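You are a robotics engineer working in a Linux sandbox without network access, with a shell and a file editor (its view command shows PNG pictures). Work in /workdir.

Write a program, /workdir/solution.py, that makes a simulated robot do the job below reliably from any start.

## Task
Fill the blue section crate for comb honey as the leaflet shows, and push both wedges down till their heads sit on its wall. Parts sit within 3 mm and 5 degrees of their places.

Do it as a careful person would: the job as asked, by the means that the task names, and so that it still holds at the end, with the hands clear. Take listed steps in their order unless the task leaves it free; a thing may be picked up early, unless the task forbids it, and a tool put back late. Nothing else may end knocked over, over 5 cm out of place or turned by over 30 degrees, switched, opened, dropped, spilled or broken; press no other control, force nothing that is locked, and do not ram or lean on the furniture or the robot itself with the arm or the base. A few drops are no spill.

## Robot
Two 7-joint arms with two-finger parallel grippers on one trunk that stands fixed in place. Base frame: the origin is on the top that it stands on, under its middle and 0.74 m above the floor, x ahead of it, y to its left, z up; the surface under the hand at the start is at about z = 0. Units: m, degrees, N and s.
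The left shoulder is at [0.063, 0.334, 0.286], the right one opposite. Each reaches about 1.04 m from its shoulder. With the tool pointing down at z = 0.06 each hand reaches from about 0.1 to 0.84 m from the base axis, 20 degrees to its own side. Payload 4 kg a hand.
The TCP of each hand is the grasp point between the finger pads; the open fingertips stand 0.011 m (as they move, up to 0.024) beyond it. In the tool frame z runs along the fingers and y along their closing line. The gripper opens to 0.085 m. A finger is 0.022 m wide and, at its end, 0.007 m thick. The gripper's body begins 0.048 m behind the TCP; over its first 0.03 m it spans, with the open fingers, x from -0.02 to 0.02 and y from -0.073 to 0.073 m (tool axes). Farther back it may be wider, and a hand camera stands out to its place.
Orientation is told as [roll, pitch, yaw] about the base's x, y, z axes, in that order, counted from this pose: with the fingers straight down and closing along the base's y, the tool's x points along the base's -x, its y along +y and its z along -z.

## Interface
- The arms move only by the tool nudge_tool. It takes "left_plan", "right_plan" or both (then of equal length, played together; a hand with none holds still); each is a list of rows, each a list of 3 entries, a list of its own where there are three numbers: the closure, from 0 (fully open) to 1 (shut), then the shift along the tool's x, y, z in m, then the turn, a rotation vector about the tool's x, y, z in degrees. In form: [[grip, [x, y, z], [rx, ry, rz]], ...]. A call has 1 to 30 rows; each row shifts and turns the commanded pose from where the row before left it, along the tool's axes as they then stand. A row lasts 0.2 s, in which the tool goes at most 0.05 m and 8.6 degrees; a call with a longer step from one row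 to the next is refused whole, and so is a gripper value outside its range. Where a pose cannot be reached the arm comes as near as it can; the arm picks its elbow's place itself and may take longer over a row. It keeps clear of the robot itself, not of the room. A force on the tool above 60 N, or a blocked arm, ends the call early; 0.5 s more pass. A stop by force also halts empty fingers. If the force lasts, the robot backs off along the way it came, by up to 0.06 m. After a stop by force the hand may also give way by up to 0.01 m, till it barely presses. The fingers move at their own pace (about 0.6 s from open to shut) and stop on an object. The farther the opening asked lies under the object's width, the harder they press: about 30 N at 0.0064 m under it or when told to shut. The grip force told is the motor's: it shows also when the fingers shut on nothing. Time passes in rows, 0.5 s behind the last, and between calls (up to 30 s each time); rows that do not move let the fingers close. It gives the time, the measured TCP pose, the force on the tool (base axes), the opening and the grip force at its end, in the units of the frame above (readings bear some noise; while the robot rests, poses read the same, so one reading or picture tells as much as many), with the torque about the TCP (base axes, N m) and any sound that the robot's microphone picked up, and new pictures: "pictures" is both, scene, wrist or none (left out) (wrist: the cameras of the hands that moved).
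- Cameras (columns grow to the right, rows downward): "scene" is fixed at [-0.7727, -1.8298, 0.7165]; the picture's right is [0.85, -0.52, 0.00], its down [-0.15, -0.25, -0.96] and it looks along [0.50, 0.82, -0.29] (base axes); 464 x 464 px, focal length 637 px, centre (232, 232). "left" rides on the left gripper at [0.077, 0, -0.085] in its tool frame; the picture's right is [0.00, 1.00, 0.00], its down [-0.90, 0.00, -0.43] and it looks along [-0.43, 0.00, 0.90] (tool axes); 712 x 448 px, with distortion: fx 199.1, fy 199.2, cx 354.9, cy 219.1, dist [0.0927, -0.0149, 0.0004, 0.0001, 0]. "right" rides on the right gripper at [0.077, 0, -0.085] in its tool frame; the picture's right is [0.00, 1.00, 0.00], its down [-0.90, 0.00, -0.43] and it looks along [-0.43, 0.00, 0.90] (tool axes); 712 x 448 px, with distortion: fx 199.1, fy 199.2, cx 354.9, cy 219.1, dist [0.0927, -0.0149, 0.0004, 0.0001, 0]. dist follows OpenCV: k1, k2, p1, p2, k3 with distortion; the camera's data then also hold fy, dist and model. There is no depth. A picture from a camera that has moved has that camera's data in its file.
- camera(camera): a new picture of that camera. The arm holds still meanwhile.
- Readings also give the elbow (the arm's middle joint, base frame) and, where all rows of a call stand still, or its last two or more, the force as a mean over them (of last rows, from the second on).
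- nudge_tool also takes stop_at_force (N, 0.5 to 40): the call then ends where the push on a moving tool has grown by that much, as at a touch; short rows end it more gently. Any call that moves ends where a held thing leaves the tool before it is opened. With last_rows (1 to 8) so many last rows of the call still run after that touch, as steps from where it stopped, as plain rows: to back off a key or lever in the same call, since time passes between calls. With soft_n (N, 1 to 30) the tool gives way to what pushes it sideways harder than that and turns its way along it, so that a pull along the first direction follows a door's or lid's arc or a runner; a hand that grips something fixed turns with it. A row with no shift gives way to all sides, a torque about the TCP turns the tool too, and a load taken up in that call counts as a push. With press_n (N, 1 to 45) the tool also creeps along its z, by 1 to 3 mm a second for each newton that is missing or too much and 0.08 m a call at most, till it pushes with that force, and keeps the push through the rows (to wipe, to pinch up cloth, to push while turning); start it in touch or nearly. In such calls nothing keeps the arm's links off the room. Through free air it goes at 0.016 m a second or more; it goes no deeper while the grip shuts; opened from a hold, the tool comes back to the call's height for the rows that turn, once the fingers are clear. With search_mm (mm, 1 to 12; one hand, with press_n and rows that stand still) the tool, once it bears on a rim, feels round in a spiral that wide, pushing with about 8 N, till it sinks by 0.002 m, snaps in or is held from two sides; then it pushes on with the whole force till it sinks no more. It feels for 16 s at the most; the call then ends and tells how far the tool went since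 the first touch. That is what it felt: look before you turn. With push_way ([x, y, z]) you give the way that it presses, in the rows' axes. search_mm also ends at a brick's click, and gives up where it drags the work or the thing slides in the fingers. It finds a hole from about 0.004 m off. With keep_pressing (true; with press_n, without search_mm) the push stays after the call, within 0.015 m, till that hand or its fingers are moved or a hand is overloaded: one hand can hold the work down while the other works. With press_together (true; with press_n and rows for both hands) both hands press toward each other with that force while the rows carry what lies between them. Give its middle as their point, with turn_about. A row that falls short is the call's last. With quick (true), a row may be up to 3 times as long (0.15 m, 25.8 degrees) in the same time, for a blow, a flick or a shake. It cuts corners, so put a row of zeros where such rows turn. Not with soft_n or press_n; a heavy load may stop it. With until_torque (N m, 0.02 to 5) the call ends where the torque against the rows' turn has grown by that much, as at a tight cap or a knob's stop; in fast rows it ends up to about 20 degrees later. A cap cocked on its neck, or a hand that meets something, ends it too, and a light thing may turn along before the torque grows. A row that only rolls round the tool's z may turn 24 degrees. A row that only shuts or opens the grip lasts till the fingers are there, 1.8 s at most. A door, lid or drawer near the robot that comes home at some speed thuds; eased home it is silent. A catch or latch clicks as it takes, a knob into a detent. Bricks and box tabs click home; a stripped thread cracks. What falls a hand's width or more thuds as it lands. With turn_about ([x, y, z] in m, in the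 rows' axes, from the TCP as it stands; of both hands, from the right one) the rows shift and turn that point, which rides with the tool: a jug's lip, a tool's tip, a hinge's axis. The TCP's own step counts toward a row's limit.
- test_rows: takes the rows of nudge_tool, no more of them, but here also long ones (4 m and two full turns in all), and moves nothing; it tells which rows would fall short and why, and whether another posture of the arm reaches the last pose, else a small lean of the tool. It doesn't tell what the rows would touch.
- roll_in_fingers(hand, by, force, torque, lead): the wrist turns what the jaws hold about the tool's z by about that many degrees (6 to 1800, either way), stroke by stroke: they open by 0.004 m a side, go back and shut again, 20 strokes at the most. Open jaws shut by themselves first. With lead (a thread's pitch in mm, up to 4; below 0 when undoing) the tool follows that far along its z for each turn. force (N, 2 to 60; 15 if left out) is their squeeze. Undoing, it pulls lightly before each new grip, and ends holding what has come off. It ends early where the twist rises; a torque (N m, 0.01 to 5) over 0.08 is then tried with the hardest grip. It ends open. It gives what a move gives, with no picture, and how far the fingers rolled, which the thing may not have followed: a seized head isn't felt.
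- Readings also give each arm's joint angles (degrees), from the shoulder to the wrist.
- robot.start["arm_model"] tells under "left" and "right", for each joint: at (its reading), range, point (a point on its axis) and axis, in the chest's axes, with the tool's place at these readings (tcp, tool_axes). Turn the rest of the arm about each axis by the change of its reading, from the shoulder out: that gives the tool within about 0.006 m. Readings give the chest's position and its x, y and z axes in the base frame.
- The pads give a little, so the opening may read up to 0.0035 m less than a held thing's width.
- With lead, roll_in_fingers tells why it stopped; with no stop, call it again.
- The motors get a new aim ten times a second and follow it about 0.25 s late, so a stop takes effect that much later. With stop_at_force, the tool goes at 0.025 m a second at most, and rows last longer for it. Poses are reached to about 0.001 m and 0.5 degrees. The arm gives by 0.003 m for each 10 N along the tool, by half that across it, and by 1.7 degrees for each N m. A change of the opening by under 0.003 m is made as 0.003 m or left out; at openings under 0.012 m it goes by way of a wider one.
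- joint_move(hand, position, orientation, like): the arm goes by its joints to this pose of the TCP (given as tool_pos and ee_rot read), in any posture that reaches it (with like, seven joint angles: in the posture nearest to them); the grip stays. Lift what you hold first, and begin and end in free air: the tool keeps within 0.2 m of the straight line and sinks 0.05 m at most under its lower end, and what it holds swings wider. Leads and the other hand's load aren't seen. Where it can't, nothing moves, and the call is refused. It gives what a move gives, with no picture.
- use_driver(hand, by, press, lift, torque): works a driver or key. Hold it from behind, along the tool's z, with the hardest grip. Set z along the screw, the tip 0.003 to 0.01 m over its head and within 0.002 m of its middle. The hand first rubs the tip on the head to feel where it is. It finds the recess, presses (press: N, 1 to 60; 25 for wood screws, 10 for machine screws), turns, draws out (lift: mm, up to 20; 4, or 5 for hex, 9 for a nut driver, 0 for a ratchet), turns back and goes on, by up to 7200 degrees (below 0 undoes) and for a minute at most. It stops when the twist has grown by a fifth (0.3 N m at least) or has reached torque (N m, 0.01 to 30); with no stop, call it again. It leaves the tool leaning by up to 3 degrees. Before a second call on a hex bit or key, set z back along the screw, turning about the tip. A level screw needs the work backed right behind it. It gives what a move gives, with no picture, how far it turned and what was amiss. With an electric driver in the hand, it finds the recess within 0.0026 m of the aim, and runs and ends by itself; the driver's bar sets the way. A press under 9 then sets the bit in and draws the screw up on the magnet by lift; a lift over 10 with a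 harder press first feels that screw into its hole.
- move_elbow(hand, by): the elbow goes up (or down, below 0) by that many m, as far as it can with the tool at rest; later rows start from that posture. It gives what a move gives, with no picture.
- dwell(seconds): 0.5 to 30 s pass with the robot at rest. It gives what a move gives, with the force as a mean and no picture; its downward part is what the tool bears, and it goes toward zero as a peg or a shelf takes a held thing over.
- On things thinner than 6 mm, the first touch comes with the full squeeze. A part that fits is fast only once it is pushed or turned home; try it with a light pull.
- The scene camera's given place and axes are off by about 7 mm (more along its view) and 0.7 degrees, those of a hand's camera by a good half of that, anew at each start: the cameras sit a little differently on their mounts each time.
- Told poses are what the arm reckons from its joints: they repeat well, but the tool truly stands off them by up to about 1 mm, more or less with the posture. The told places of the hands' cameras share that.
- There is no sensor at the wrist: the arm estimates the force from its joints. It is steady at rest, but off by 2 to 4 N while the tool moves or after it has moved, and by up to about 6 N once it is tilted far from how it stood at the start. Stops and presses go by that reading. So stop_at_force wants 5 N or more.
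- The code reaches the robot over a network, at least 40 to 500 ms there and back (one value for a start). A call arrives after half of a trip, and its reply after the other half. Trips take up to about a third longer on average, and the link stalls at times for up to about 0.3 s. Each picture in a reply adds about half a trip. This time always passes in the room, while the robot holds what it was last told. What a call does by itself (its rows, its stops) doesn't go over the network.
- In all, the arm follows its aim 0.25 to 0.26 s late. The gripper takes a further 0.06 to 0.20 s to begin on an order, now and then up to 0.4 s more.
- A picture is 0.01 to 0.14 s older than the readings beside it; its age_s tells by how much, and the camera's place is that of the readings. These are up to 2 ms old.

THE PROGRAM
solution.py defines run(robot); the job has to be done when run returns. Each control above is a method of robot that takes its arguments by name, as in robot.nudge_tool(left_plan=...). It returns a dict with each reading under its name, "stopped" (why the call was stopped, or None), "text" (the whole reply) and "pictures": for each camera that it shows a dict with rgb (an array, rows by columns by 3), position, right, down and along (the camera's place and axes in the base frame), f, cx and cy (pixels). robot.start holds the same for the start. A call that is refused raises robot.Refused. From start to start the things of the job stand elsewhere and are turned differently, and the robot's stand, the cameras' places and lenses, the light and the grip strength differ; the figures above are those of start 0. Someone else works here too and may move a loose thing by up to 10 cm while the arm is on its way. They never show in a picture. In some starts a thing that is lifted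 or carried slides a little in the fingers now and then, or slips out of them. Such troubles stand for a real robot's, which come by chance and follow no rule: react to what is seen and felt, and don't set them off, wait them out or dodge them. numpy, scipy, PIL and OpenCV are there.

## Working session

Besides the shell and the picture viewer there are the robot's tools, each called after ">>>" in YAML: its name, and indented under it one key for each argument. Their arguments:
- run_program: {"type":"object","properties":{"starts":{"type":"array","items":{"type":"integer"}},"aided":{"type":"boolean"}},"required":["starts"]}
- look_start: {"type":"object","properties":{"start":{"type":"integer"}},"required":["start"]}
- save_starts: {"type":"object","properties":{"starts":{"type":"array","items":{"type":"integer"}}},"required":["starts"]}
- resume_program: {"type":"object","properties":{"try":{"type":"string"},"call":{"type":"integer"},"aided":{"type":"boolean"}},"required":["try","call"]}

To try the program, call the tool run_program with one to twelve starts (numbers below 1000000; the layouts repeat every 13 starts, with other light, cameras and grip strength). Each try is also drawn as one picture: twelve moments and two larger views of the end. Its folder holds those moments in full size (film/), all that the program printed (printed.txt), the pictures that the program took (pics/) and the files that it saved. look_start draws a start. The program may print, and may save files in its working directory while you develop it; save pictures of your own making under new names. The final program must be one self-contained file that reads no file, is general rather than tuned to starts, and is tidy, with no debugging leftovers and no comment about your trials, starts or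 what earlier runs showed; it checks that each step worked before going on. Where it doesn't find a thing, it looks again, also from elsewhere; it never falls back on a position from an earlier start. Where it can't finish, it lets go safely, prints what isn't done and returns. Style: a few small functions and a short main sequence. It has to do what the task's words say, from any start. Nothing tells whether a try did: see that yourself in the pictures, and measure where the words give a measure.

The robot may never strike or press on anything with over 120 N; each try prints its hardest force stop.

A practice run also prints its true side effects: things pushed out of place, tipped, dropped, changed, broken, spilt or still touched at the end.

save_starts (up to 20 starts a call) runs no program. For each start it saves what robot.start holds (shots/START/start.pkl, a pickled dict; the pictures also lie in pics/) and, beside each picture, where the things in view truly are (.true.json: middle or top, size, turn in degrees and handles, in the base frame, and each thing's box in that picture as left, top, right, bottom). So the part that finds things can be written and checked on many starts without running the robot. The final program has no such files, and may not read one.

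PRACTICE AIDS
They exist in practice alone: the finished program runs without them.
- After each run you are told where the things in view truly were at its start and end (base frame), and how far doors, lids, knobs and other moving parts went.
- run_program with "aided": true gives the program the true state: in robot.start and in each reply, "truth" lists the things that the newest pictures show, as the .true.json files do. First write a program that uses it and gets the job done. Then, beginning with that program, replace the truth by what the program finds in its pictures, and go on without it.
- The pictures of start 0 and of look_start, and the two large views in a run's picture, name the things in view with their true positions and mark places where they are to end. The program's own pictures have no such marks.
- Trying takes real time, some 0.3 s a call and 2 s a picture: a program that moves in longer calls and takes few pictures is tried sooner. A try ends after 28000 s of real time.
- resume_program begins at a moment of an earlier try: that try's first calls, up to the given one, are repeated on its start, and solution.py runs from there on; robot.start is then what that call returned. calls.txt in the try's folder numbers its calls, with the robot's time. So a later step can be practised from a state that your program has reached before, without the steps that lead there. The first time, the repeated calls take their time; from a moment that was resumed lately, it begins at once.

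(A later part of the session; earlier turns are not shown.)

```bash
cd /workdir && cat src/a_geometry.py src/b_parts.py src/c_arms.py
```

```text
"""Fills the section crate as its leaflet shows: separator, back row, front row, follower, wedges."""
from contextlib import suppress
from dataclasses import dataclass, replace
from functools import cached_property, lru_cache
from itertools import islice, permutations, product

import cv2
import numpy as np
from scipy import ndimage
from scipy.linalg import block_diag
from scipy.spatial.transform import Rotation

MM = 0.001
HANDS = ("left", "right")
UP = np.array([0.0, 0.0, 1.0])
DOWN = np.diag([-1.0, 1.0, -1.0, 1.0])
inv = np.linalg.inv


class Trouble(Exception):
    """A step did not work."""


# ---------------------------------------------------------------- geometry

def pose(x=0.0, y=0.0, z=0.0, roll=0.0, pitch=0.0, yaw=0.0):
    T = np.eye(4)
    T[:3, :3] = Rotation.from_euler("xyz", [roll, pitch, yaw], degrees=True).as_matrix()
    T[:3, 3] = x, y, z
    return T


def twist(v):
    """The pose made of a shift v[:3] and a rotation vector v[3:]."""
    T = np.eye(4)
    T[:3, :3] = cv2.Rodrigues(np.array(v[3:], float))[0]
    T[:3, 3] = v[:3]
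    return T


def between(A, B):
    """Shift and rotation vector from pose A to pose B, in A's axes."""
    D = inv(A) @ B
    return np.r_[D[:3, 3], Rotation.from_matrix(D[:3, :3]).as_rotvec()]


def apart(A, B):
    """Distance and angle in degrees between two poses."""
    v = between(A, B)
    return np.array([norm(v[:3]), np.degrees(norm(v[3:]))])


def apply(T, points):
    return points @ np.swapaxes(T[..., :3, :3], -1, -2) + T[..., None, :3, 3]


def raised(T, height):
    return pose(z=height) @ T


def aligned(T, direction, pivot):
    """T, turned about a point till its axis that is nearest to the direction lies along it."""
    axes = np.c_[T[:3, :3], -T[:3, :3]]
    return pose(*pivot) @ twist(np.r_[0, 0, 0, np.cross(axes[:, (direction @ axes).argmax()], direction)]) @ pose(*-pivot) @ T


def norm(v):
    return np.linalg.norm(v, axis=-1)


def unit(v):
    return v / np.maximum(norm(v), 1e-12)[..., None]


def rod_distance(points, a, b, radius):
    along = b - a
    t = np.clip(((points - a) * along).sum(-1) / (along * along).sum(-1), 0, 1)
    return norm(points - a - t[..., None] * along) - radius


def block(x, y, z, top_x=None, top_y=None):
    """The corners of a box from three ranges in mm; its top may span other ranges than its foot."""
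    levels = (z[0], x, y), (z[1], top_x or x, top_y or y)
    return np.array([[a, b, c] for c, xs, ys in levels for a in xs for b in ys]) * MM


def mirrored(blocks, axis):
    return blocks + [b * (1 - 2 * np.eye(3)[axis]) for b in blocks]


class Solid:
    """A union of blocks."""

    def __init__(self, blocks):
        self.corners = np.array(blocks)
        a, b, c = (self.corners[:, i] for i in ([0, 4, 0, 2, 0, 1], [1, 5, 1, 3, 2, 3], [2, 6, 4, 6, 4, 5]))
        normals = unit(np.cross(b - a, c - a))
        normals *= np.sign((normals * (a - self.corners.mean(1, keepdims=True))).sum(-1))[..., None]
        self.planes = np.dstack([normals, -(normals * a).sum(-1)]).swapaxes(0, 1).reshape(-1, 4).astype(np.float32)
        self.low, self.high = self.corners.min((0, 1)), self.corners.max((0, 1))
        self.middle, self.radius = (self.low + self.high) / 2, norm(self.high - self.low) / 2

    def heights(self, points):
        """How far points lie outside the faces, by face, block and point."""
        heights = self.planes[:, :3] @ points.reshape(-1, 3).T.astype(np.float32) + self.planes[:, 3:]
        return heights.reshape(6, len(self.corners), -1)

    def distance(self, points):
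        """Distance of points from the nearest block's outermost face; below 0 inside."""
        return self.heights(points).max(0).min(0).reshape(points.shape[:-1])

    def blocks_way(self, eye, points):
        """Whether the straight way from the eye to each point leads through the solid."""
        outside = self.heights(eye)
        rate = self.heights(points) - outside
        cross, inward = -outside / (rate + 1e-12), rate < 0
        return ((cross * inward).max(0).clip(0) < np.where(inward, 1, cross).min(0).clip(None, 1)).any(0)

    @lru_cache
    def edges(self, step):
        """Points on the blocks' edges and the edges' directions."""
        points, directions = [], []
        for corners, i, bit in product(self.corners, range(8), (1, 2, 4)):
            if not i & bit:
                along = corners[i + bit] - corners[i]
                count = int(norm(along) / step) + 1
                points += [corners[i] + k * along for k in (np.arange(count) + 0.5) / count]
                directions += [unit(along)] * count
        return np.array(points), np.array(directions)

    @lru_cache
    def creases(self, step):
        """The edge points at which the solid's surface bends, with their directions."""
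        points, directions = self.edges(step)
        u, v = (np.eye(3)[(np.abs(directions).argmax(1) + k) % 3] * 0.3 * MM for k in (1, 2))
        filled = sum(self.distance(points + a * u + b * v) < 0 for a, b in product((-1, 1), repeat=2))
        return points[filled % 2 == 1], directions[filled % 2 == 1]

    @lru_cache
    def surface(self, step):
        """Points spread over the faces and corners."""
        points = []
        for c in self.corners:
            shares = [np.linspace(0, 1, int(norm(c[bit] - c[0]) / step) + 2) for bit in (4, 2, 1)]
            k = np.array([k for k in product(*shares) if 0 in k or 1 in k])
            points.append(np.einsum("ni,nj,nk->nijk", *np.stack([1 - k.T, k.T], -1)).reshape(-1, 8) @ c)
        points = np.vstack(points)
        return points[self.distance(points) > -0.1 * MM]

# ---------------------------------------------------------------- the parts
# Each has its origin in the middle of its foot, x along its length and z up.

PARTS = ("separator", "section", "follower", "wedge")
SHAPES = {
    "crate": Solid(
        mirrored([block((-114, 114), (61.5, 66.5), (0, 75))], 1)
        + [block((-94, 94), y, (0, 5)) for y in ((-61.5, -36.3), (-27.4, 7.3), (16, 48.1), (57, 61.5))]
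        + [block((-14.5, 14.5), (-61.5, 61.5), (0, 5))]
        + mirrored([block((109, 114), (-61.5, 9.1), (0, 75)), block((109, 114), (12.8, 61.5), (0, 75)),
                    block((109, 114), (9.1, 12.8), (0, 25)), block((94, 109), (-61.5, 61.5), (0, 5)),
                    block((46, 52), (-61.5, -56.5), (30, 75)), block((78, 84), (-61.5, -56.5), (30, 75))], 0)),
    "section": Solid(
        [block((-54, 54), (-24, 24), z) for z in ((0, 3), (105, 108))] + [block((-51, 51), (-0.5, 0.5), (3, 105))]
        + mirrored([block((51, 54), (-24, 24), (3, 105))], 0)),
    "separator": Solid(
        [block((-108, 108), (-1.5, 1.5), (0, 11.5))]
        + [block(x, (-1.5, 1.5), (11.5, 74)) for x in ((-118, -94), (-14, 14), (94, 118))]
        + [block(x, (-1.5, 1.5), z) for x in ((-94, -14), (14, 94)) for z in ((11.5, 18), (22, 34), (38, 50), (54, 74))]),
    "follower": Solid([block((-108, 108), (-5, 5), (0, 85)), block((-30, 30), (-5, 5), (85, 135), top_x=(-24, 24))]),
    "wedge": Solid([block((-12, 12), (-2, 3), (0, 52), top_y=(-2, 10)), block((-12, 12), (-10, 10), (52, 82))]),
    "wedge rack": Solid([block((-65, 65), (-30, 30), (0, 10))] + mirrored([block((15, 55), (-15, 15), (10, 60))], 0)),
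    "board rack": Solid([block((-80, 80), (-50, 50), (0, 10))] + mirrored(
        [block((42, 58), (y, y + 6), (10, 42)) for y in (-33.5, -22.5, 13, 31)], 0)),
    "open pads": Solid(mirrored([block((-11, 11), (42.6, 49), (-26.4, 10))], 1)),
}


def turned(kind, **angles):
    """A turn about a part's middle."""
    return pose(*SHAPES[kind].middle) @ pose(**angles) @ pose(*-SHAPES[kind].middle)


@lru_cache
def symmetries(kind):
    """The turns that leave a part as it is, or of a wedge its head."""
    return [turned(kind, pitch=pitch, yaw=yaw) for pitch in ((0, 90, 180, 270) if kind == "section" else (0,)) for yaw in (0, 180)]


@lru_cache
def shape_with(kind, contents):
    return Solid(np.vstack([SHAPES[kind].corners] + [apply(part.pose, part.shape.corners) for part in contents]))


@dataclass(eq=False)
class Thing:
    """A thing and where it is. Its contents are things given in its own axes."""
    kind: str
    pose: np.ndarray
    contents: tuple = ()

    @property
    def shape(self):
        return shape_with(self.kind, self.contents) if self.contents else SHAPES[self.kind]

    @property
    def middle(self):
        return apply(self.pose, self.shape.middle[None])[0]

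    @property
    def points(self):
        return apply(self.pose, self.shape.edges(0.015)[0])

    def levelled(self):
        """The thing, set level if it nearly is."""
        level = aligned(self.pose, UP, self.middle)
        return replace(self, pose=level if apart(level, self.pose)[1] < 2 else self.pose)

    def top_up(self):
        """The thing, with that of its like sides as its top that faces up the most."""
        return replace(self, pose=max((self.pose @ turn for turn in symmetries(self.kind)[::2]), key=lambda T: T[2, 2]))


BENCH_WIDTH, LEAFLET_HEIGHT, LEAFLET_FEET = 0.70, 0.27, (0.13, 0.31)
CHART_STEP, CHART_REACH = 0.005, 1.5


@dataclass
class Bench:
    """The bench, in axes whose x runs out from the wall behind it, and how far out leaflets may stand along that wall."""
    frame: np.ndarray
    stations: tuple = (0,)
    feet: tuple = LEAFLET_FEET[1:]
    bare: np.ndarray = None

    def clearance(self, points):
        """How far the bare bench reaches round the spots under these points."""
        return ndimage.map_coordinates(self.bare, (apply(inv(self.frame), points)[:, :2] + (0, CHART_REACH)).T / CHART_STEP, order=0)

    def depth(self, points):
        return (points - self.frame[:3, 3]) @ self.frame[:3, 0]

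    def gap(self, points):
        """Distance of points from the bench and from the leaflets, which stand like tents."""
        depth, along, z = np.moveaxis(apply(inv(self.frame), points), -1, 0)
        return np.minimum(z, np.maximum(z - LEAFLET_HEIGHT, 0.94 * (depth - np.interp(along, self.stations, self.feet)) + 0.34 * z))

# ---------------------------------------------------------------- the arms' shape and reach

SHOULDER = {"left": np.array([0.06, 0.33, 0.2857]), "right": np.array([0.06, -0.33, 0.2857])}
JOINT_SIGN = {"left": np.array([-1, 1, 1, 1, 1, 1, 1]), "right": np.array([1, 1, -1, 1, -1, 1, -1])}
UPPER_ARM, FOREARM, HAND_LENGTH, LINK_RADIUS = 0.4208, 0.3144, 0.3095, 0.047
JOINT_RANGE = np.array([[-175, -126, -175, 2, -175, -117, -175], [175, 126, 175, 145, 175, 117, 175]])
FLANGE = np.diag([-1.0, -1.0, 1.0])
FULL_OPENING = 0.085
MAST = [((0, 0, 0), (0, 0, 0.03), 0.05), ((0.025, 0, 0.085), (-0.09, 0, 0.085), 0.033),
        ((-0.005, 0, 0.1), (-0.14, 0, 0.76), 0.022), ((-0.14, -0.03, 0.85), (-0.14, 0.03, 0.85), 0.07)]


def fingertip(opening):
    """How far the fingertips stand beyond the TCP."""
    return np.interp(opening, [0, 0.024, 0.048, 0.06, 0.085], [0.024, 0.0235, 0.021, 0.019, 0.0115])


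@lru_cache
def fingers(opening):
    """Pads, knuckles, links and palm in the tool's axes."""
    w, t = opening / 2 / MM, fingertip(opening) / MM
    bend = np.interp(opening, [0, 0.06, 0.085], [-62, -80, -88])
    finger = [block((-11, 11), (w, w + 6.5), (t - 38, t)), block((-8, 8), (w + 6.5, w + 13), (t - 38, t - 5)),
              block((-14, 14), (w, w + 30), (t - 52, t - 39)),
              block((-14, 14), (50, 69), (bend - 7, t - 48), top_y=(w + 15, w + 31)),
              block((-19.5, 19.5), (6, 20), (-60, t - 38), top_y=(w, w + 13))]
    return Solid(mirrored(finger, 1) + [block((-20, 20), (-32, 32), (-80, -48)), block((-32, 32), (-42, 42), (-100, -72))])


WRIST = Solid([block((-34, 34), (-34, 34), (-190, -100)), block((62, 104), (-16, 16), (-114, -66)),
               block((34, 86), (-46, 46), (-178, -150)), block((-62, -34), (-18, 18), (-122, -84))])


def hand_points(opening, step=0.02):
    return np.vstack([fingers(round(opening, 3)).surface(step), WRIST.surface(max(2 * step, 0.015))])


def turn(axis, angles):
    return Rotation.from_rotvec(np.outer(angles, np.eye(3)["xyz".index(axis)])).as_matrix()


def links(hand, joints):
    """Elbows, wrists and tool poses for rows of joint angles."""
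    a = np.radians(np.atleast_2d(joints) * JOINT_SIGN[hand]).T
    R = turn("z", a[0]) @ turn("y", a[1])
    elbow = SHOULDER[hand] + UPPER_ARM * R[:, :, 2]
    R = R @ turn("z", a[2]) @ turn("y", a[3])
    wrist = elbow + FOREARM * R[:, :, 2]
    R = R @ turn("z", a[4]) @ turn("y", a[5]) @ turn("z", a[6]) @ FLANGE
    T = np.tile(np.eye(4), (len(R), 1, 1))
    T[:, :3, :3], T[:, :3, 3] = R, wrist + HAND_LENGTH * R[:, :, 2]
    return elbow, wrist, T


def posture(hand, tools, swivel=0.0):
    """Elbow-up joint angles for tool poses, NaN where they are out of reach."""
    tools = np.reshape(tools, (-1, 4, 4))
    reach = tools[:, :3, 3] - HAND_LENGTH * tools[:, :3, 2] - SHOULDER[hand]
    length = norm(reach)[:, None]
    along = reach / length
    side = np.cross([0, 0, 1], along)
    side /= norm(side)[:, None]
    out = np.cos(np.radians(swivel)) * np.cross(along, side) + np.sin(np.radians(swivel)) * side
    cos = (UPPER_ARM ** 2 + length ** 2 - FOREARM ** 2) / (2 * UPPER_ARM * length)
    reached, cos = cos[:, 0] < 1, np.minimum(cos, 1)
    upper = cos * along + np.sqrt(1 - cos ** 2) * out
    lean = np.where((upper * along)[:, :2].sum(1) < 0, -1, 1)
    a1, a2 = np.arctan2(lean * upper[:, 1], lean * upper[:, 0]), lean * np.arccos(np.clip(upper[:, 2], -1, 1))
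    R = turn("z", a1) @ turn("y", a2)
    fore = np.einsum("nji,nj->ni", R, reach - UPPER_ARM * upper)
    a3, a4 = np.arctan2(fore[:, 1], fore[:, 0]), np.arctan2(norm(fore[:, :2]), fore[:, 2])
    M = np.swapaxes(R @ turn("z", a3) @ turn("y", a4), 1, 2) @ tools[:, :3, :3] @ FLANGE
    a5, a6 = np.arctan2(M[:, 1, 2], M[:, 0, 2]), np.arccos(np.clip(M[:, 2, 2], -1, 1))
    joints = np.degrees(np.c_[a1, a2, a3, a4, a5, a6, np.arctan2(M[:, 2, 1], -M[:, 2, 0])]) * JOINT_SIGN[hand]
    return np.where(reached[:, None], joints, np.nan)


def joint_room(joints):
    """Degrees left to the nearest joint limit; a stretched elbow counts as one."""
    room = np.minimum(joints - JOINT_RANGE[0], JOINT_RANGE[1] - joints)
    room[..., 3] = np.minimum(room[..., 3], (joints[..., 3] - 10) / 2)
    return np.nan_to_num(room.min(-1), nan=-90)


def arm_rods(hand, joints):
    (elbow,), (wrist,), (T,) = links(hand, joints)
    a, b, c, d, e = apply(T, np.array([[0, 0, -0.08], [0, 0.04, -0.05], [0, -0.04, -0.05], [0.08, 0, -0.09], [0.06, 0, -0.16]]))
    return [(SHOULDER[hand], elbow, LINK_RADIUS), (elbow, wrist, LINK_RADIUS), (wrist, a, LINK_RADIUS),
            (b, c, 0.06), (d, e, 0.04)]


def other(hand):
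    return HANDS[hand == "left"]


@dataclass
class Room:
    """What an arm has to keep clear of."""
    bench: Bench
    things: list
    other_arm: np.ndarray

    def robot_gap(self, hand, joints, points):
        """For each posture, the distance of arm, hand and load from the rest of the robot and the wall, and of the forearm from all."""
        elbow, wrist, T = links(hand, joints)
        shoulder = SHOULDER[hand] + 0 * elbow
        k = np.linspace(0, 1, 7)[:, None, None]
        upper, fore, neck = (np.swapaxes(a + k * (b - a), 0, 1) for a, b in
                             ((shoulder + 0.3 * (elbow - shoulder), elbow), (elbow, wrist), (wrist, wrist + 0.13 * T[:, :3, 2])))
        cloud = np.concatenate([upper, fore, neck, apply(T, points)], 1)
        radius = np.where(np.arange(cloud.shape[1]) < 21, LINK_RADIUS, 0)
        foot = np.array([1, 1, 0])
        gap = self.bench.depth(cloud)
        far = SHOULDER[other(hand)]
        for a, b, r in MAST + arm_rods(other(hand), self.other_arm) + [(far * foot, far, LINK_RADIUS + 0.005)]:
            gap = np.minimum(gap, rod_distance(cloud, np.array(a), np.array(b), r))
        own = np.minimum(rod_distance(cloud[:, 14:], SHOULDER[hand] * foot, SHOULDER[hand], LINK_RADIUS + 0.005),
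                         rod_distance(cloud[:, 14:], shoulder[:, None], elbow[:, None], LINK_RADIUS))
        gap[:, 14:] = np.minimum(gap[:, 14:], own)
        gap[:, 7:21] = np.minimum(gap[:, 7:21], self.gap(cloud[:, 7:21], 0.11))
        return (gap - radius).min(1)

    def gap(self, cloud, reach=0.04):
        """Distance of points from the bench and from what stands there within some reach."""
        gap = self.bench.gap(cloud)
        for thing in self.things:
            local = apply(inv(thing.pose), cloud)
            near = (np.maximum(thing.shape.low - local, local - thing.shape.high) < reach).all(-1)
            gap[near] = np.minimum(gap[near], thing.shape.distance(local[near]))
        return gap

    def thing_gap(self, tools, points):
        """That distance for each tool pose, of points that ride on it."""
        return self.gap(apply(np.reshape(tools, (-1, 4, 4)), points)).min(1)
```

```bash
cd /workdir && cat src/f_robot.py src/g_planning.py
```

```text
# ---------------------------------------------------------------- moving and looking

ROW_LIMIT = np.array([0.046, 8.0])
LIFT, BACK_OFF, GAPE, RELEASE = 0.11, 0.03, 0.011, 0.005


def straight(corners, step):
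    """Poses along straight lines between the corners, a row apart."""
    poses = []
    for a, b in zip(corners, corners[1:]):
        count = int((apart(a, b) / (step, min(ROW_LIMIT[1], 400 * step))).max()) + 1
        poses += [a @ twist(between(a, b) * (i + 1) / count) for i in range(count)]
    return poses


class Arm:
    """One arm: its readings, the pose it was last told, and what it holds."""

    def __init__(self, robot, hand):
        self.robot, self.hand = robot, hand
        self.read(robot.start)
        self.aim, self.closure = self.tool, 0.0
        self.load = self.grasp = self.empty = self.dropped = None
        self.camera = Camera(robot.start["pictures"][hand], self.tool)
        self.free = View(self.camera, robot.start["pictures"][hand]["rgb"], self.tool, (), fingers(FULL_OPENING)).free

    def read(self, reply):
        position, angles, joints, self.opening, self.squeeze, force = (
            reply[f"{self.hand}_{name}"] for name in
            ("tool_pos", "ee_rot", "joint angles", "gripper_width", "finger_force", "ft_force"))
        self.tool, self.joints, self.force = pose(*position, *angles) @ DOWN, np.array(joints), np.array(force)

    def points(self):
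        """Points on the hand and on its load, in the tool's axes."""
        return np.vstack([hand_points(self.opening)] + ([self.load.points] if self.load else []))

    def held(self):
        """The load where it is in the room."""
        return Thing(self.load.kind, self.tool @ self.load.pose)

    def plan(self, poses):
        steps = [between(a, b) for a, b in zip([self.aim, *poses], poses)]
        return {f"{self.hand}_plan": [[self.closure, v[:3].tolist(), np.degrees(v[3:]).tolist()] for v in steps]}

    def arrived(self, reply, aim):
        """Takes in the reply to a move, and tells whether the tool got to its aim."""
        self.read(reply)
        there = not reply["stopped"] and (apart(aim, self.tool) < (0.012, 4)).all()
        self.aim = aim if there else self.tool
        self.check_hold()
        return there

    def check_hold(self):
        if self.load and self.opening < self.empty:
            self.dropped, self.load = self.held(), None
            raise Trouble(f"the {self.dropped.kind} slipped out")

    def follow(self, poses, **stops):
        """Moves through the poses, a row each. Tells whether a touch ended the move."""
        for i in range(0, len(poses), 30):
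            reply = self.robot.nudge_tool(pictures="none", **self.plan(poses[i:i + 30]), **stops)
            if not self.arrived(reply, poses[i:i + 30][-1]):
                if stops and reply["stopped"]:
                    return True
                raise Trouble(f"the {self.hand} arm stopped short: {reply['stopped']}")
        return False

    def move(self, goal):
        self.follow(straight([self.aim, goal], ROW_LIMIT[0]))

    def feel(self, goals, step=0.005, force=10):
        """Moves slowly through the goals, allowing for how far the arm is off its aim. Tells whether it met nothing."""
        allowance = inv(self.tool) @ self.aim
        return not self.follow(straight([self.aim, *(goal @ allowance for goal in goals)], step), stop_at_force=force)

    def grip(self, opening):
        self.closure = float(np.clip(1 - opening / FULL_OPENING, 0, 1))
        self.follow([self.aim])

    def take(self, part, grasp):
        self.grip(grasp.width - 0.008)
        if abs(self.opening - grasp.width) > min(0.004, grasp.width / 2):
            raise Trouble(f"the grip missed the {part.kind}")
        self.grasp, self.empty, self.dropped = grasp, min(self.opening - 0.002, max(grasp.width - 0.005, MM)), None
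        self.load = Thing(part.kind, aligned(inv(self.tool) @ part.pose, np.eye(3)[1], np.zeros(3)))
        self.load.pose[1, 3] = inv(grasp.pose)[1, 3]

    def release(self):
        """Opens the fingers a little and draws them off what they held."""
        away, self.load = self.held().pose[:3, :3] @ self.grasp.out if self.load else UP, None
        self.grip(self.opening + RELEASE)
        self.feel([pose(*BACK_OFF * away) @ self.tool])
        self.move(raised(self.aim, 0.05))

    def rise(self, height=0.15):
        """Goes straight up till hand and load are above a height."""
        self.feel([raised(self.tool, max(height - apply(self.tool, self.points())[:, 2].min(), 0))])

    def swing(self, joints):
        """Goes by the joints, in two halves where the tool's way bows much."""
        start, middle, goal = links(self.hand, np.linspace(self.joints, joints, 3))[2]
        ends = np.array([start[:3, 3], goal[:3, 3]])
        if norm(middle[:3, 3] - ends.mean(0)) > 0.12 or middle[2, 3] < ends[:, 2].min() - 0.025:
            self.swing((self.joints + joints) / 2)
            return self.swing(joints)
        angles = Rotation.from_matrix((goal @ DOWN)[:3, :3]).as_euler("xyz", degrees=True)
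        try:
            reply = self.robot.joint_move(hand=self.hand, position=goal[:3, 3].tolist(), orientation=angles.tolist(), like=joints.tolist())
        except self.robot.Refused as refusal:
            raise Trouble(f"the {self.hand} arm can't get there: {refusal}")
        if not self.arrived(reply, goal):
            raise Trouble(f"the {self.hand} arm stopped short: {reply['stopped']}")
        self.aim = self.tool


def joint_line(corners, step):
    pieces = [np.linspace(a, b, int(np.abs(b - a).max() / step) + 2)[1:] for a, b in zip(corners, corners[1:])]
    return np.vstack(pieces)


def detours(hand, start, goal, level):
    """Postures to try on the way between two: above the ends, with the upper arm upright, then random ones ever farther off.

    With level, the hand leans as it does at one of the ends and stays at about their height."""
    ends = links(hand, np.array([start, goal]))[2]
    for height in (0.02, 0.04, 0.08, 0.12, 0.18):
        yield from posture(hand, raised(ends, height))
    for end, lean in product((start, goal), (0.5, 0)):
        yield end * (1, lean, 1, 1, 1, 1, 1)
    random = np.random.default_rng(0)
    for spread in np.linspace(0.2, 2, 500):
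        joints = start + random.random() * (goal - start)
        shift, turned = spread * random.normal((0, 0, 0.04), 0.06), spread * random.normal(0, (0.15, 0.15, 0.6))
        tool = pose(*shift) @ links(hand, joints)[2][0] @ twist(np.r_[0, 0, 0, turned])
        if level:
            end = ends[random.integers(2)]
            R = tool[:2, :3] @ end[:2, :3].T
            yaw = np.degrees(np.arctan2(R[1, 0] - R[0, 1], R[0, 0] + R[1, 1]))
            tool = pose(*tool[:2, 3], ends[:, 2, 3].max() + 0.05 * random.random(), yaw=yaw) @ pose(*-end[:3, 3]) @ end
        yield posture(hand, tool, spread * random.normal(0, 8))[0]
        if spread > 0.5 and not level:
            yield joints + spread * random.normal(0, 15, 7)


def route(room, hand, start, goal, points, load=None, ease=1):
    """Postures from start to goal between which the arm keeps clear. Two trees grow till they meet.

    A load is carried low, level and away from the bench's edge; ease tells how strictly."""
    def gaps(joints):
        yield joint_room(joints).min()
        tools = links(hand, joints)[2]
        if load:
            middle = apply(tools @ load.pose, load.shape.middle[None])[:, 0]
            yield -middle[:, 2].max()
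            yield (tools @ load.pose)[:, 2, 2].min()
            yield BENCH_WIDTH - room.bench.depth(middle).max()
        yield room.thing_gap(tools, points).min()
        yield room.robot_gap(hand, joints, points).min()

    def clear(a, b):
        return all(gap >= need for step in (15, 2.5) for gap, need in zip(gaps(joint_line([a, b], step)), needed))

    def grown(tree, target):
        for branch in sorted(tree, key=lambda branch: norm(branch[-1] - target) + 20 * len(branch))[:3]:
            if clear(branch[-1], target):
                tree.append([*branch, target])
                return tree[-1]

    care = [(1, 0.02 * ease), (1, 0.01 * ease ** 2), (0.15, 0.01 * ease)] if load else []
    wanted, margin = np.transpose([(3, 1), *care, (0.025, 0.002), (0.025, 0.002)])
    needed = np.minimum(wanted, np.array(list(gaps(np.array([start, goal])))) - margin)
    if room.robot_gap(hand, goal, points)[0] < 0.015:
        raise Trouble(f"no room for the {hand} arm")
    if clear(start, goal):
        return [start, goal]
    trees = [[start]], [[goal]]
    for via in detours(hand, start, goal, load and ease < 4):
        if np.isfinite(via).all() and clear(via, via):
            there, back = (grown(tree, via) for tree in trees)
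            if there and back:
                corners = there + back[-2::-1]
                for i in range(len(corners) - 2, 0, -1):
                    if clear(corners[i - 1], corners[i + 1]):
                        del corners[i]
                return corners
    if load and ease < 16:
        return route(room, hand, start, goal, points, load, ease * 2.5)
    raise Trouble(f"no free way for the {hand} arm")


@lru_cache(None)
def lookout(hand, azimuth, radius, tilt, height, yaw=180):
    """A tool pose out from the shoulder that looks down; at the usual yaw the camera is on the far side."""
    side = 1 if hand == "left" else -1
    return pose(*SHOULDER[hand][:2], yaw=side * azimuth) @ pose(radius, 0, height, pitch=-tilt) @ pose(yaw=yaw) @ DOWN


class Cell:
    """The robot and what it knows of the bench."""

    def __init__(self, robot, steps):
        self.robot, self.steps, self.places = robot, steps, [place for group in steps for place in group]
        self.arms = {hand: Arm(robot, hand) for hand in HANDS}
        self.scene_camera = Camera(robot.start["pictures"]["scene"], np.eye(4))
        self.things, self.tries, self.rest, self.centre = [], [], {}, None
        self.start_views = [self.view(name, picture) for name, picture in robot.start["pictures"].items()]
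        self.bench = find_bench(self.start_views)

    def view(self, name, picture):
        rods, hands = list(MAST), {hand: (fingers(round(arm.opening, 3)), arm.tool) for hand, arm in self.arms.items()}
        for hand, arm in self.arms.items():
            rods += [(SHOULDER[hand] * (1, 1, 0), SHOULDER[hand], LINK_RADIUS)] + arm_rods(hand, arm.joints)[:2 if hand == name else 3]
        if name == "scene":
            return View(self.scene_camera, picture["rgb"], np.eye(4), [r for r in rods if r[0][2] < 0.8], None, hands.values())
        return View(self.arms[name].camera, picture["rgb"], self.arms[name].tool, rods, hands[name][0], [hands[other(name)]])

    def look(self, *arms):
        reply = self.robot.dwell(seconds=0.5)
        for arm in arms:
            arm.read(reply)
            arm.check_hold()
        return [self.view(arm.hand, self.robot.camera(camera=arm.hand)["pictures"][arm.hand]) for arm in arms]

    def room(self, hand):
        """What is in a hand's way."""
        arm = self.arms[other(hand)]
        return Room(self.bench, self.things + ([arm.held()] if arm.load else []), arm.joints)

    @property
    def crate(self):
        return next(thing for thing in self.things if thing.kind == "crate")

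    def contents(self):
        return tuple(place.part for place in self.places if place.part)

    def pack(self, place, T):
        """Notes the pose, in the crate's axes, of the part in a place; None if there is none."""
        place.part = None if T is None else Thing(place.kind, T)
        self.crate.contents = self.contents()

    def travel(self, arm, goal):
        """Takes the arm through free air to a posture."""
        for joints in route(self.room(arm.hand), arm.hand, arm.joints, goal, arm.points(), arm.load)[1:]:
            arm.swing(joints)

    def clear_postures(self, hand, tools):
        """Those of the tool poses that an empty hand can take with room to spare, as postures."""
        room, points, joints = self.room(hand), hand_points(FULL_OPENING), posture(hand, tools)
        joints = joints[joint_room(joints) > 5]
        return joints[(room.robot_gap(hand, joints, points) > 0.03) & (room.thing_gap(links(hand, joints)[2], points) > 0.04)]

    def park(self, arm):
        """Takes an arm out of the other one's way."""
        self.rest[arm.hand] = arm.joints
        for joints in self.clear_postures(arm.hand, [lookout(arm.hand, a, 0.3, 0, 0.34) for a in (90, 75, 60, 45, 30, 105, 120, 15, 0)])[:1]:
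            self.rest[arm.hand] = joints
            if apart(links(arm.hand, joints)[2][0], arm.tool)[0] > 0.03:
                self.travel(arm, joints)

    def lookouts(self, centre, radius, count, hands=HANDS):
        """Postures, by hand, from which the cameras best see the bench round a centre."""
        cells = plane(0.08, radius / 8, centre, (radius, radius)).reshape(-1, 3)
        depth = self.bench.depth(cells)
        cells = cells[(norm(cells[:, :2] - centre) < radius) & (depth > 0.2) & (depth < BENCH_WIDTH)]
        options = []
        for hand in hands:
            arm = self.arms[hand]
            tools = [lookout(hand, *spot) for spot in product(range(-120, 151, 30), (0.3, 0.45), (0, 20), (0.28, 0.33))]
            for joints in self.clear_postures(hand, tools):
                local = apply(inv(links(hand, joints)[2][0] @ arm.camera.mount), cells)
                worth = sample(arm.free, arm.camera.lens.pixels(local)[None])[0] * np.minimum(1, (0.35 / norm(local)) ** 2)
                options.append([hand, joints, worth])
        chosen, seen = {hand: [] for hand in hands}, 0
        for _ in range(min(count, len(options))):
            best = int(np.argmax([np.sqrt(seen + worth + 0.05).sum() for _, _, worth in options]))
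            hand, joints, worth = options.pop(best)
            chosen[hand].append(joints)
            seen = seen + worth
            for option in options:
                if option[0] == hand and abs(option[1][0] - joints[0]) < 5:
                    option[2] = option[2] / 2
        return chosen

    def survey(self, centre, radius, count, hands=HANDS):
        """New views of the bench round a centre."""
        views = []
        for hand, postures in self.lookouts(centre, radius, count, hands).items():
            arm = self.arms[hand]
            for joints in sorted(postures, key=lambda joints: abs(joints[0] - arm.joints[0])):
                with suppress(Trouble):
                    self.travel(arm, joints)
                    views += self.look(arm)
            if len(hands) > 1:
                self.park(arm)
        return views

    def side_posts(self, arm, facing, stages):
        """Postures from which an arm's camera sees a face from the side, the best first. Stages are pairs of room and target."""
        target, random = stages[0][1], np.random.default_rng(0)
        tools = np.tile(np.eye(4), (40000, 1, 1))
        tools[:, :3, :3] = Rotation.from_euler("zyz", random.uniform((0, 100, 0), (360, 180, 360), (len(tools), 3)), degrees=True).as_matrix()
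        tools[:, :3, 3] = target * (1, 1, 0) + random.uniform((-0.5, -0.5, 0.16), (0.5, 0.5, 0.34), (len(tools), 3))
        joints = posture(arm.hand, tools)
        tools, joints = tools[joint_room(joints) > 10], joints[joint_room(joints) > 10]
        frames, spread = tools @ arm.camera.mount, target + 0.08 * np.vstack([np.eye(3), -np.eye(3)])
        free = sample(arm.free, arm.camera.lens.pixels(apply(inv(frames), spread))).mean(1)
        distance, sight = norm(frames[:, :3, 3] - target), unit(frames[:, :3, 3] - target)
        worth = free ** 3 * (0.3 * norm(sight[:, :2]) + np.abs(sight @ facing)) / np.maximum(distance, 0.27)
        worth *= ramp(sight[:, 2], -0.2, 0.35) * (1 - np.abs(joints - arm.joints).max(1) / 600)
        for i in np.argsort(-worth)[:(worth > 0.3).sum()]:
            rays = [apply(inv(tools[i]), np.linspace(aim + 0.1 * sight[i], frames[i, :3, 3], 25)) for _, aim in stages]
            if all(room.robot_gap(arm.hand, joints[i], points)[0] > gap and room.thing_gap(tools[i], points)[0] > gap
                   for (room, _), ray in zip(stages, rays) for points, gap in ((arm.points(), 0.045), (ray, 0.01))):
                yield joints[i]

# ---------------------------------------------------------------- planning

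def at(x, y, z, roll=0.0, pitch=0.0, yaw=0.0):
    return pose(x * MM, y * MM, z * MM, roll, pitch, yaw)


@dataclass(eq=False)
class Place:
    """Where a part belongs, in the crate's axes: x along it, -y towards the wall with the ribs."""
    name: str
    kind: str
    pose: np.ndarray
    part: Thing = None

    def way(self, side, beside):
        """The part's poses on its way in, in legs, from above the crate to where it is let go.

        Each tight gap is entered one side at a time: the part is set lightly against that side before it passes the other.
        A board dips the end at which it is held, a section uses the separator and its neighbour."""
        x, y, z = self.pose[:3, 3] / MM
        away, against, dip = -3 * side, 1.6 * side, 3 * side
        if self.kind == "separator":
            return [[at(0, y, 110)], [at(0, y, 81)], [at(0, y, 58), at(away, y, 38, pitch=dip)],
                    [at(away, y, 24, pitch=dip), at(against, y, 24, pitch=dip), at(against, y, 18)], [at(0, y, z + 0.3)]]
        if self.kind == "follower":
            return [[at(away, y - 10, 130)], [at(away, y - 10, 86, pitch=dip), at(away, y - 4, 86, pitch=dip)],
                    [at(away, y - 4, 74.5, pitch=dip), at(against, y - 4, 74.5, pitch=dip), at(against, y - 4, 67)],
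                    [at(0, y - 3, 9)], [at(0, y + 0.4, z + 0.5)]]
        if self.kind == "wedge":
            return [[at(x, y - 4, 120)], [at(x, y - 4, 81), at(x, y + 3.3, 81)], [at(x, y + 3.3, 72), at(x, y + 0.6, z + 29)]]
        clear, down, last = x + np.sign(x) * np.array((3, -1.2, -0.3) if beside else (-3.5, -3.5, 0.5))
        if y > 0:
            return [[at(clear, y + 3, 125)], [at(clear, y + 3, 83)], [at(down, y - 1.4, 81), at(down, y - 1.4, 68)],
                    [at((down + x) / 2, y - 0.3, 10)], [at(last, y - 0.3, z + 0.3)]]
        # The front row leans outward, which leaves room for a finger between the rows.
        legs = [[(clear, 118)], [(clear, 78)], [(down, 76), (down, 63)], [((down + x) / 2, 5)], [(last, 0)]]
        return [[at(u, y, z + 3.6, roll=8) @ at(0, 0, up) for u, up in leg] for leg in legs]

    def tools(self, grasp, beside=False):
        """The tool's poses on that way, for a tool pose in the place's axes."""
        return [[T @ grasp for T in leg] for leg in self.way(1 if grasp[0, 3] > 0 else -1, beside)]


class Stop(Place):
    """Where a part is set down to be taken anew."""

    def way(self, side, beside):
        return [[raised(self.pose, height)] for height in (LIFT, 0.04, 0.002)]


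def leaflet_steps():
    """The places, in groups that are filled one after the other."""
    return [[Place("the separator", "separator", at(0, 11, 13.5))],
            [Place("a section of the back row", "section", at(x, 37, 5)) for x in (-54.5, 54.5)],
            [Place("a section of the front row", "section", at(x, -15, 5)) for x in (-54.5, 54.5)],
            [Place("the follower", "follower", at(0, -44, 5))],
            [Place("a wedge", "wedge", at(x, -59.5, 23)) for x in (-65, 65)]]


@dataclass(eq=False)
class Grasp:
    """The tool's pose in a part's axes, and the way off the side that the fingers reach over."""
    pose: np.ndarray
    out: np.ndarray
    width: float
    effort: float

    def backed(self, distance):
        return pose(*distance * self.out) @ self.pose

    def strain(self, T):
        """How awkwardly the hand stands at a part in this pose: leaning, with its camera below, or coming from the side."""
        camera, _, fingers_up = T[2, :3] @ self.pose[:3, :3]
        lean = np.degrees(np.arccos(np.clip(-fingers_up, -1, 1)))
        return lean / 20 + 4 * ramp(lean, 55, 90) + 2 * max(0, -camera) + 3 * (1 - T[2, :3] @ self.out) if lean < 100 else np.inf


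# A hold is a pose on a side of the part (z out of it, y the closing line), the width there,
# how deep the fingers may reach, and where along that side. The makeshift ones only serve to reach a stop.
HOLDS = {"section": [(at(0, 0, 108), 48, (22, 18), (0, 25, -25, 42, -42))],
         "separator": [(at(0, 0, 74), 3, (27, 18), (0, 60, -60, 85, -85))],
         "follower": [(at(0, 0, 135), 10, (24, 18), (0,)), (at(0, 5, 110, -90, -90), 56, (10,), (0,))],
         "wedge": [(at(0, 0, 82, yaw=90), 24, (26, 18), (0,)), (at(0, 0, 82), 20, (26, 18), (0,)),
                   (at(0, 10, 67, -90, -90), 24, (17,), (0,)), (at(12, 0, 67, pitch=90), 20, (20,), (0,))]}
MAKESHIFT = {"section": [(at(52.5, 24, 54, -90, -90), 3, (20,), (0, 15, -15))],
             "separator": [(at(0, 1.5, 37, -90), 74, (4,), (0, 50, -50)), (at(118, 0, 55, pitch=90), 3, (22,), (0,))],
             "follower": [(at(108, 0, 62, pitch=90), 10, (24,), (0,)), (at(75, 0, 85), 10, (24,), (0,))],
             "wedge": [(at(0, 6, 22, -90, -90), 24, (9,), (0, 15)), (at(12, 2, 22, pitch=90), 8, (18,), (0,))]}
# Roll and pitch at which parts rest on the bench so that they can be taken from there to their places.
RESTS = {"section": [(0, 0), (0, 90), (0, 180), (0, 270)], "separator": [], "follower": [(90, 0)],
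         "wedge": [(90, 0), (-90, 0), (0, 90), (0, -90)]}


@lru_cache
def grasps(kind, makeshift):
    found = []
    for side, width, depths, offsets in (MAKESHIFT if makeshift else HOLDS)[kind]:
        sides = [side] if side[2, 2] > 0.9 and not makeshift else [turn @ side for turn in symmetries(kind)]
        for side, offset, tilt, yaw, depth in product(sides, offsets, range(-70, 71, 10), (0, 180), depths):
            tips = at(offset, 0, 11 * abs(np.sin(np.radians(tilt))) - depth, pitch=tilt)
            T = side @ tips @ pose(yaw=yaw) @ DOWN @ pose(z=-fingertip(width * MM))
            found.append(Grasp(T, side[:3, 2], width * MM, abs(offset) / 25 + 3 * (depth < depths[0])))
    return found


def stops(cell, part):
    """Where a part might be set down: a board in its rack, the separator flat on the crate or a section, others on bare bench."""
    poses, random = [], np.random.default_rng(len(cell.tries))
    if part.kind in ("separator", "follower"):
        slot = at(0, 25 if part.kind == "follower" else -25, 10)
        poses += [rack.pose @ slot for rack in cell.things if rack.kind == "board rack"]
    if part.kind == "separator":
        poses += [stand.pose @ pose(z=stand.shape.high[2], yaw=yaw) @ at(0, 37, 1.5, roll=90) for yaw in range(0, 360, 30)
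                  for stand in cell.things if stand.kind in ("crate", "section") and stand.pose[2, 2] > 0.99]
    for spread, (roll, pitch) in product(np.linspace(0.08, 0.3, 400), RESTS[part.kind]):
        T = pose(yaw=random.uniform(0, 360)) @ pose(roll=roll, pitch=pitch) @ pose(*-part.shape.middle)
        T = pose(*random.normal(part.middle[:2], spread), -Thing(part.kind, T).points[:, 2].min()) @ T
        if cell.bench.clearance(Thing(part.kind, T).points).min() > 0.025 and cell.bench.depth(T[:3, 3]) < BENCH_WIDTH - 0.1:
            poses.append(T)
    room = Room(cell.bench, [thing for thing in cell.things if thing is not part], None)
    return [Stop("a stop", part.kind, inv(cell.crate.pose) @ T) for T in poses if room.gap(Thing(part.kind, T).points).min() > -0.002]


def passage(room, hand, tools, opening):
    """How awkward it is for a hand to pass these tool poses, and the posture to begin in."""
    options = [(np.inf, None)]
    for swivel in (0, 20, -20, 40, -40):
        joints = posture(hand, tools, swivel)
        play = joint_room(joints).min()
        if play > 4 and np.ptp(joints, axis=0).max() < 90 and abs(swivel) / 10 < options[-1][0]:
            gap = room.robot_gap(hand, joints, hand_points(opening)).min()
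            if gap > 0.022:
                options.append((abs(swivel) / 10 + 5 * ramp(gap, 0.06, 0.022) + 3 * ramp(play, 15, 4), joints[0]))
    effort, joints = min(options, key=lambda option: option[0])
    gap = -1 if joints is None else room.thing_gap(tools, hand_points(opening, 0.005)).min()
    return (effort + 3 * ramp(gap, 0.005, 0.001), joints) if gap > 0.001 else (np.inf, None)


@dataclass
class Plan:
    effort: float
    part: Thing = None
    place: Place = None
    hand: str = None
    grasp: Grasp = None
    flip: np.ndarray = None
    over_part: np.ndarray = None
    over_place: np.ndarray = None


def plan_next(cell):
    """How to bring the next part in, chosen so that the others of its kind can still reach their places.

    A part that has fallen on the crate comes first. Where no part can go straight in, one goes to a stop from which it can."""
    group = next(group for group in cell.steps if not all(place.part for place in group))
    kind, crate = group[0].kind, cell.crate
    empty = [place for place in cell.places if place.kind == kind and not place.part]
    parts = [thing for thing in cell.things if thing.kind == kind]
    parts = [part for part in parts if (np.abs(apply(inv(crate.pose), part.points)) < crate.shape.high)[:, :2].all(1).any()] or parts
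    earlier = [Thing(kind, crate.pose @ place.pose) for place in group if not place.part]

    def room(hand, more):
        return Room(cell.bench, list({*(thing for thing in cell.things if [thing] != parts), *more}), cell.rest[other(hand)])

    @lru_cache(None)
    def fetch(part, grasp, hand):
        tools = [raised(part.pose @ grasp.backed(distance), up) for distance, up in ((0.025, LIFT - 0.025), (0.025, 0), (0, 0))]
        return passage(room(hand, [part]), hand, np.array(tools), grasp.width + GAPE)

    @lru_cache(None)
    def bring(place, grasp, hand, flip):
        legs, leaving = (place.tools(pose(yaw=flip) @ grasp.backed(distance)) for distance in (0, BACK_OFF))
        tools = crate.pose @ np.array([leg[0] for leg in legs[:-1]] + legs[-1] + leaving[-1])
        return passage(room(hand, earlier if place in empty and place not in group else []), hand, tools, grasp.width + RELEASE)

    @lru_cache(None)
    def pair(part, place):
        best = Plan(100, part, place)
        options = grasps(kind, False) + (grasps(kind, True) if isinstance(place, Stop) else [])
        options = [(grasp.effort + grasp.strain(part.pose) + grasp.strain(place.pose @ pose(yaw=flip)), grasp, flip)
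                   for flip in ((0,) if kind == "wedge" else (0, 180)) for grasp in options]
        for (effort, grasp, flip), hand in product(sorted(options, key=lambda option: option[0]), HANDS):
            if effort < best.effort and effort + fetch(part, grasp, hand)[0] < best.effort:
                (first, over_part), (second, over_place) = fetch(part, grasp, hand), bring(place, grasp, hand, flip)
                swing = 0 if over_place is None else np.abs(over_part - over_place).max() / 120
                again = sum(old.part is part and old.hand == hand and apart(old.grasp.pose, grasp.pose)[1] < 25 for old in cell.tries)
                plan = Plan(effort + first + second + swing + 5 * again, part, place, hand, grasp, pose(yaw=flip), over_part, over_place)
                best = min(best, plan, key=lambda plan: plan.effort)
        return best

    def by_stops():
        for part, stop in ((part, stop) for part in parts for stop in stops(cell, part)[:80]):
            if pair(part, stop).hand:
                there = Thing(kind, crate.pose @ stop.pose).top_up()
                yield pair(part, stop).effort + min(pair(there, place).effort for place in empty if place in group), pair(part, stop)

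    orders = [[pair(part, place) for part, place in zip(parts, order)] for order in permutations(empty, len(parts))]
    for order in sorted(orders, key=lambda order: sum(plan.effort for plan in order)):
        for plan in sorted(order, key=lambda plan: -plan.effort):
            if plan.hand and plan.place in group:
                return plan
    ways = list(islice((way for way in by_stops() if way[0] < 100), 8))
    if not ways:
        raise Trouble(f"no arm can bring {group[0].name} in")
    return min(ways, key=lambda way: way[0])[1]


def plan_press(cell, wedge):
    """The hand, its posture above a wedge, and the tool pose at which shut fingertips meet the wedge's top."""
    best = np.inf, None, None, None
    for hand, yaw, tilt in product(HANDS, range(0, 360, 30), (0, 15, -15, 30, -30)):
        lean = pose(yaw=yaw) @ pose(pitch=tilt) @ DOWN @ pose(z=-fingertip(0))
        tool = cell.crate.pose @ wedge.pose @ pose(z=SHAPES["wedge"].high[2] + 0.011 * abs(np.sin(np.radians(tilt)))) @ lean
        if abs(tilt) / 5 < best[0]:
            effort, joints = passage(Room(cell.bench, cell.things, cell.rest[other(hand)]), hand, np.array([raised(tool, up) for up in (0.08, 0.02, 0.006)]), 0)
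            if joints is not None:
                effort += abs(tilt) / 5 + np.abs(joints - cell.arms[hand].joints).max() / 120
                best = min(best, (effort, hand, joints, inv(cell.crate.pose) @ tool), key=lambda option: option[0])
    if not best[1]:
        raise Trouble("no arm can press a wedge")
    return best[1:]
```

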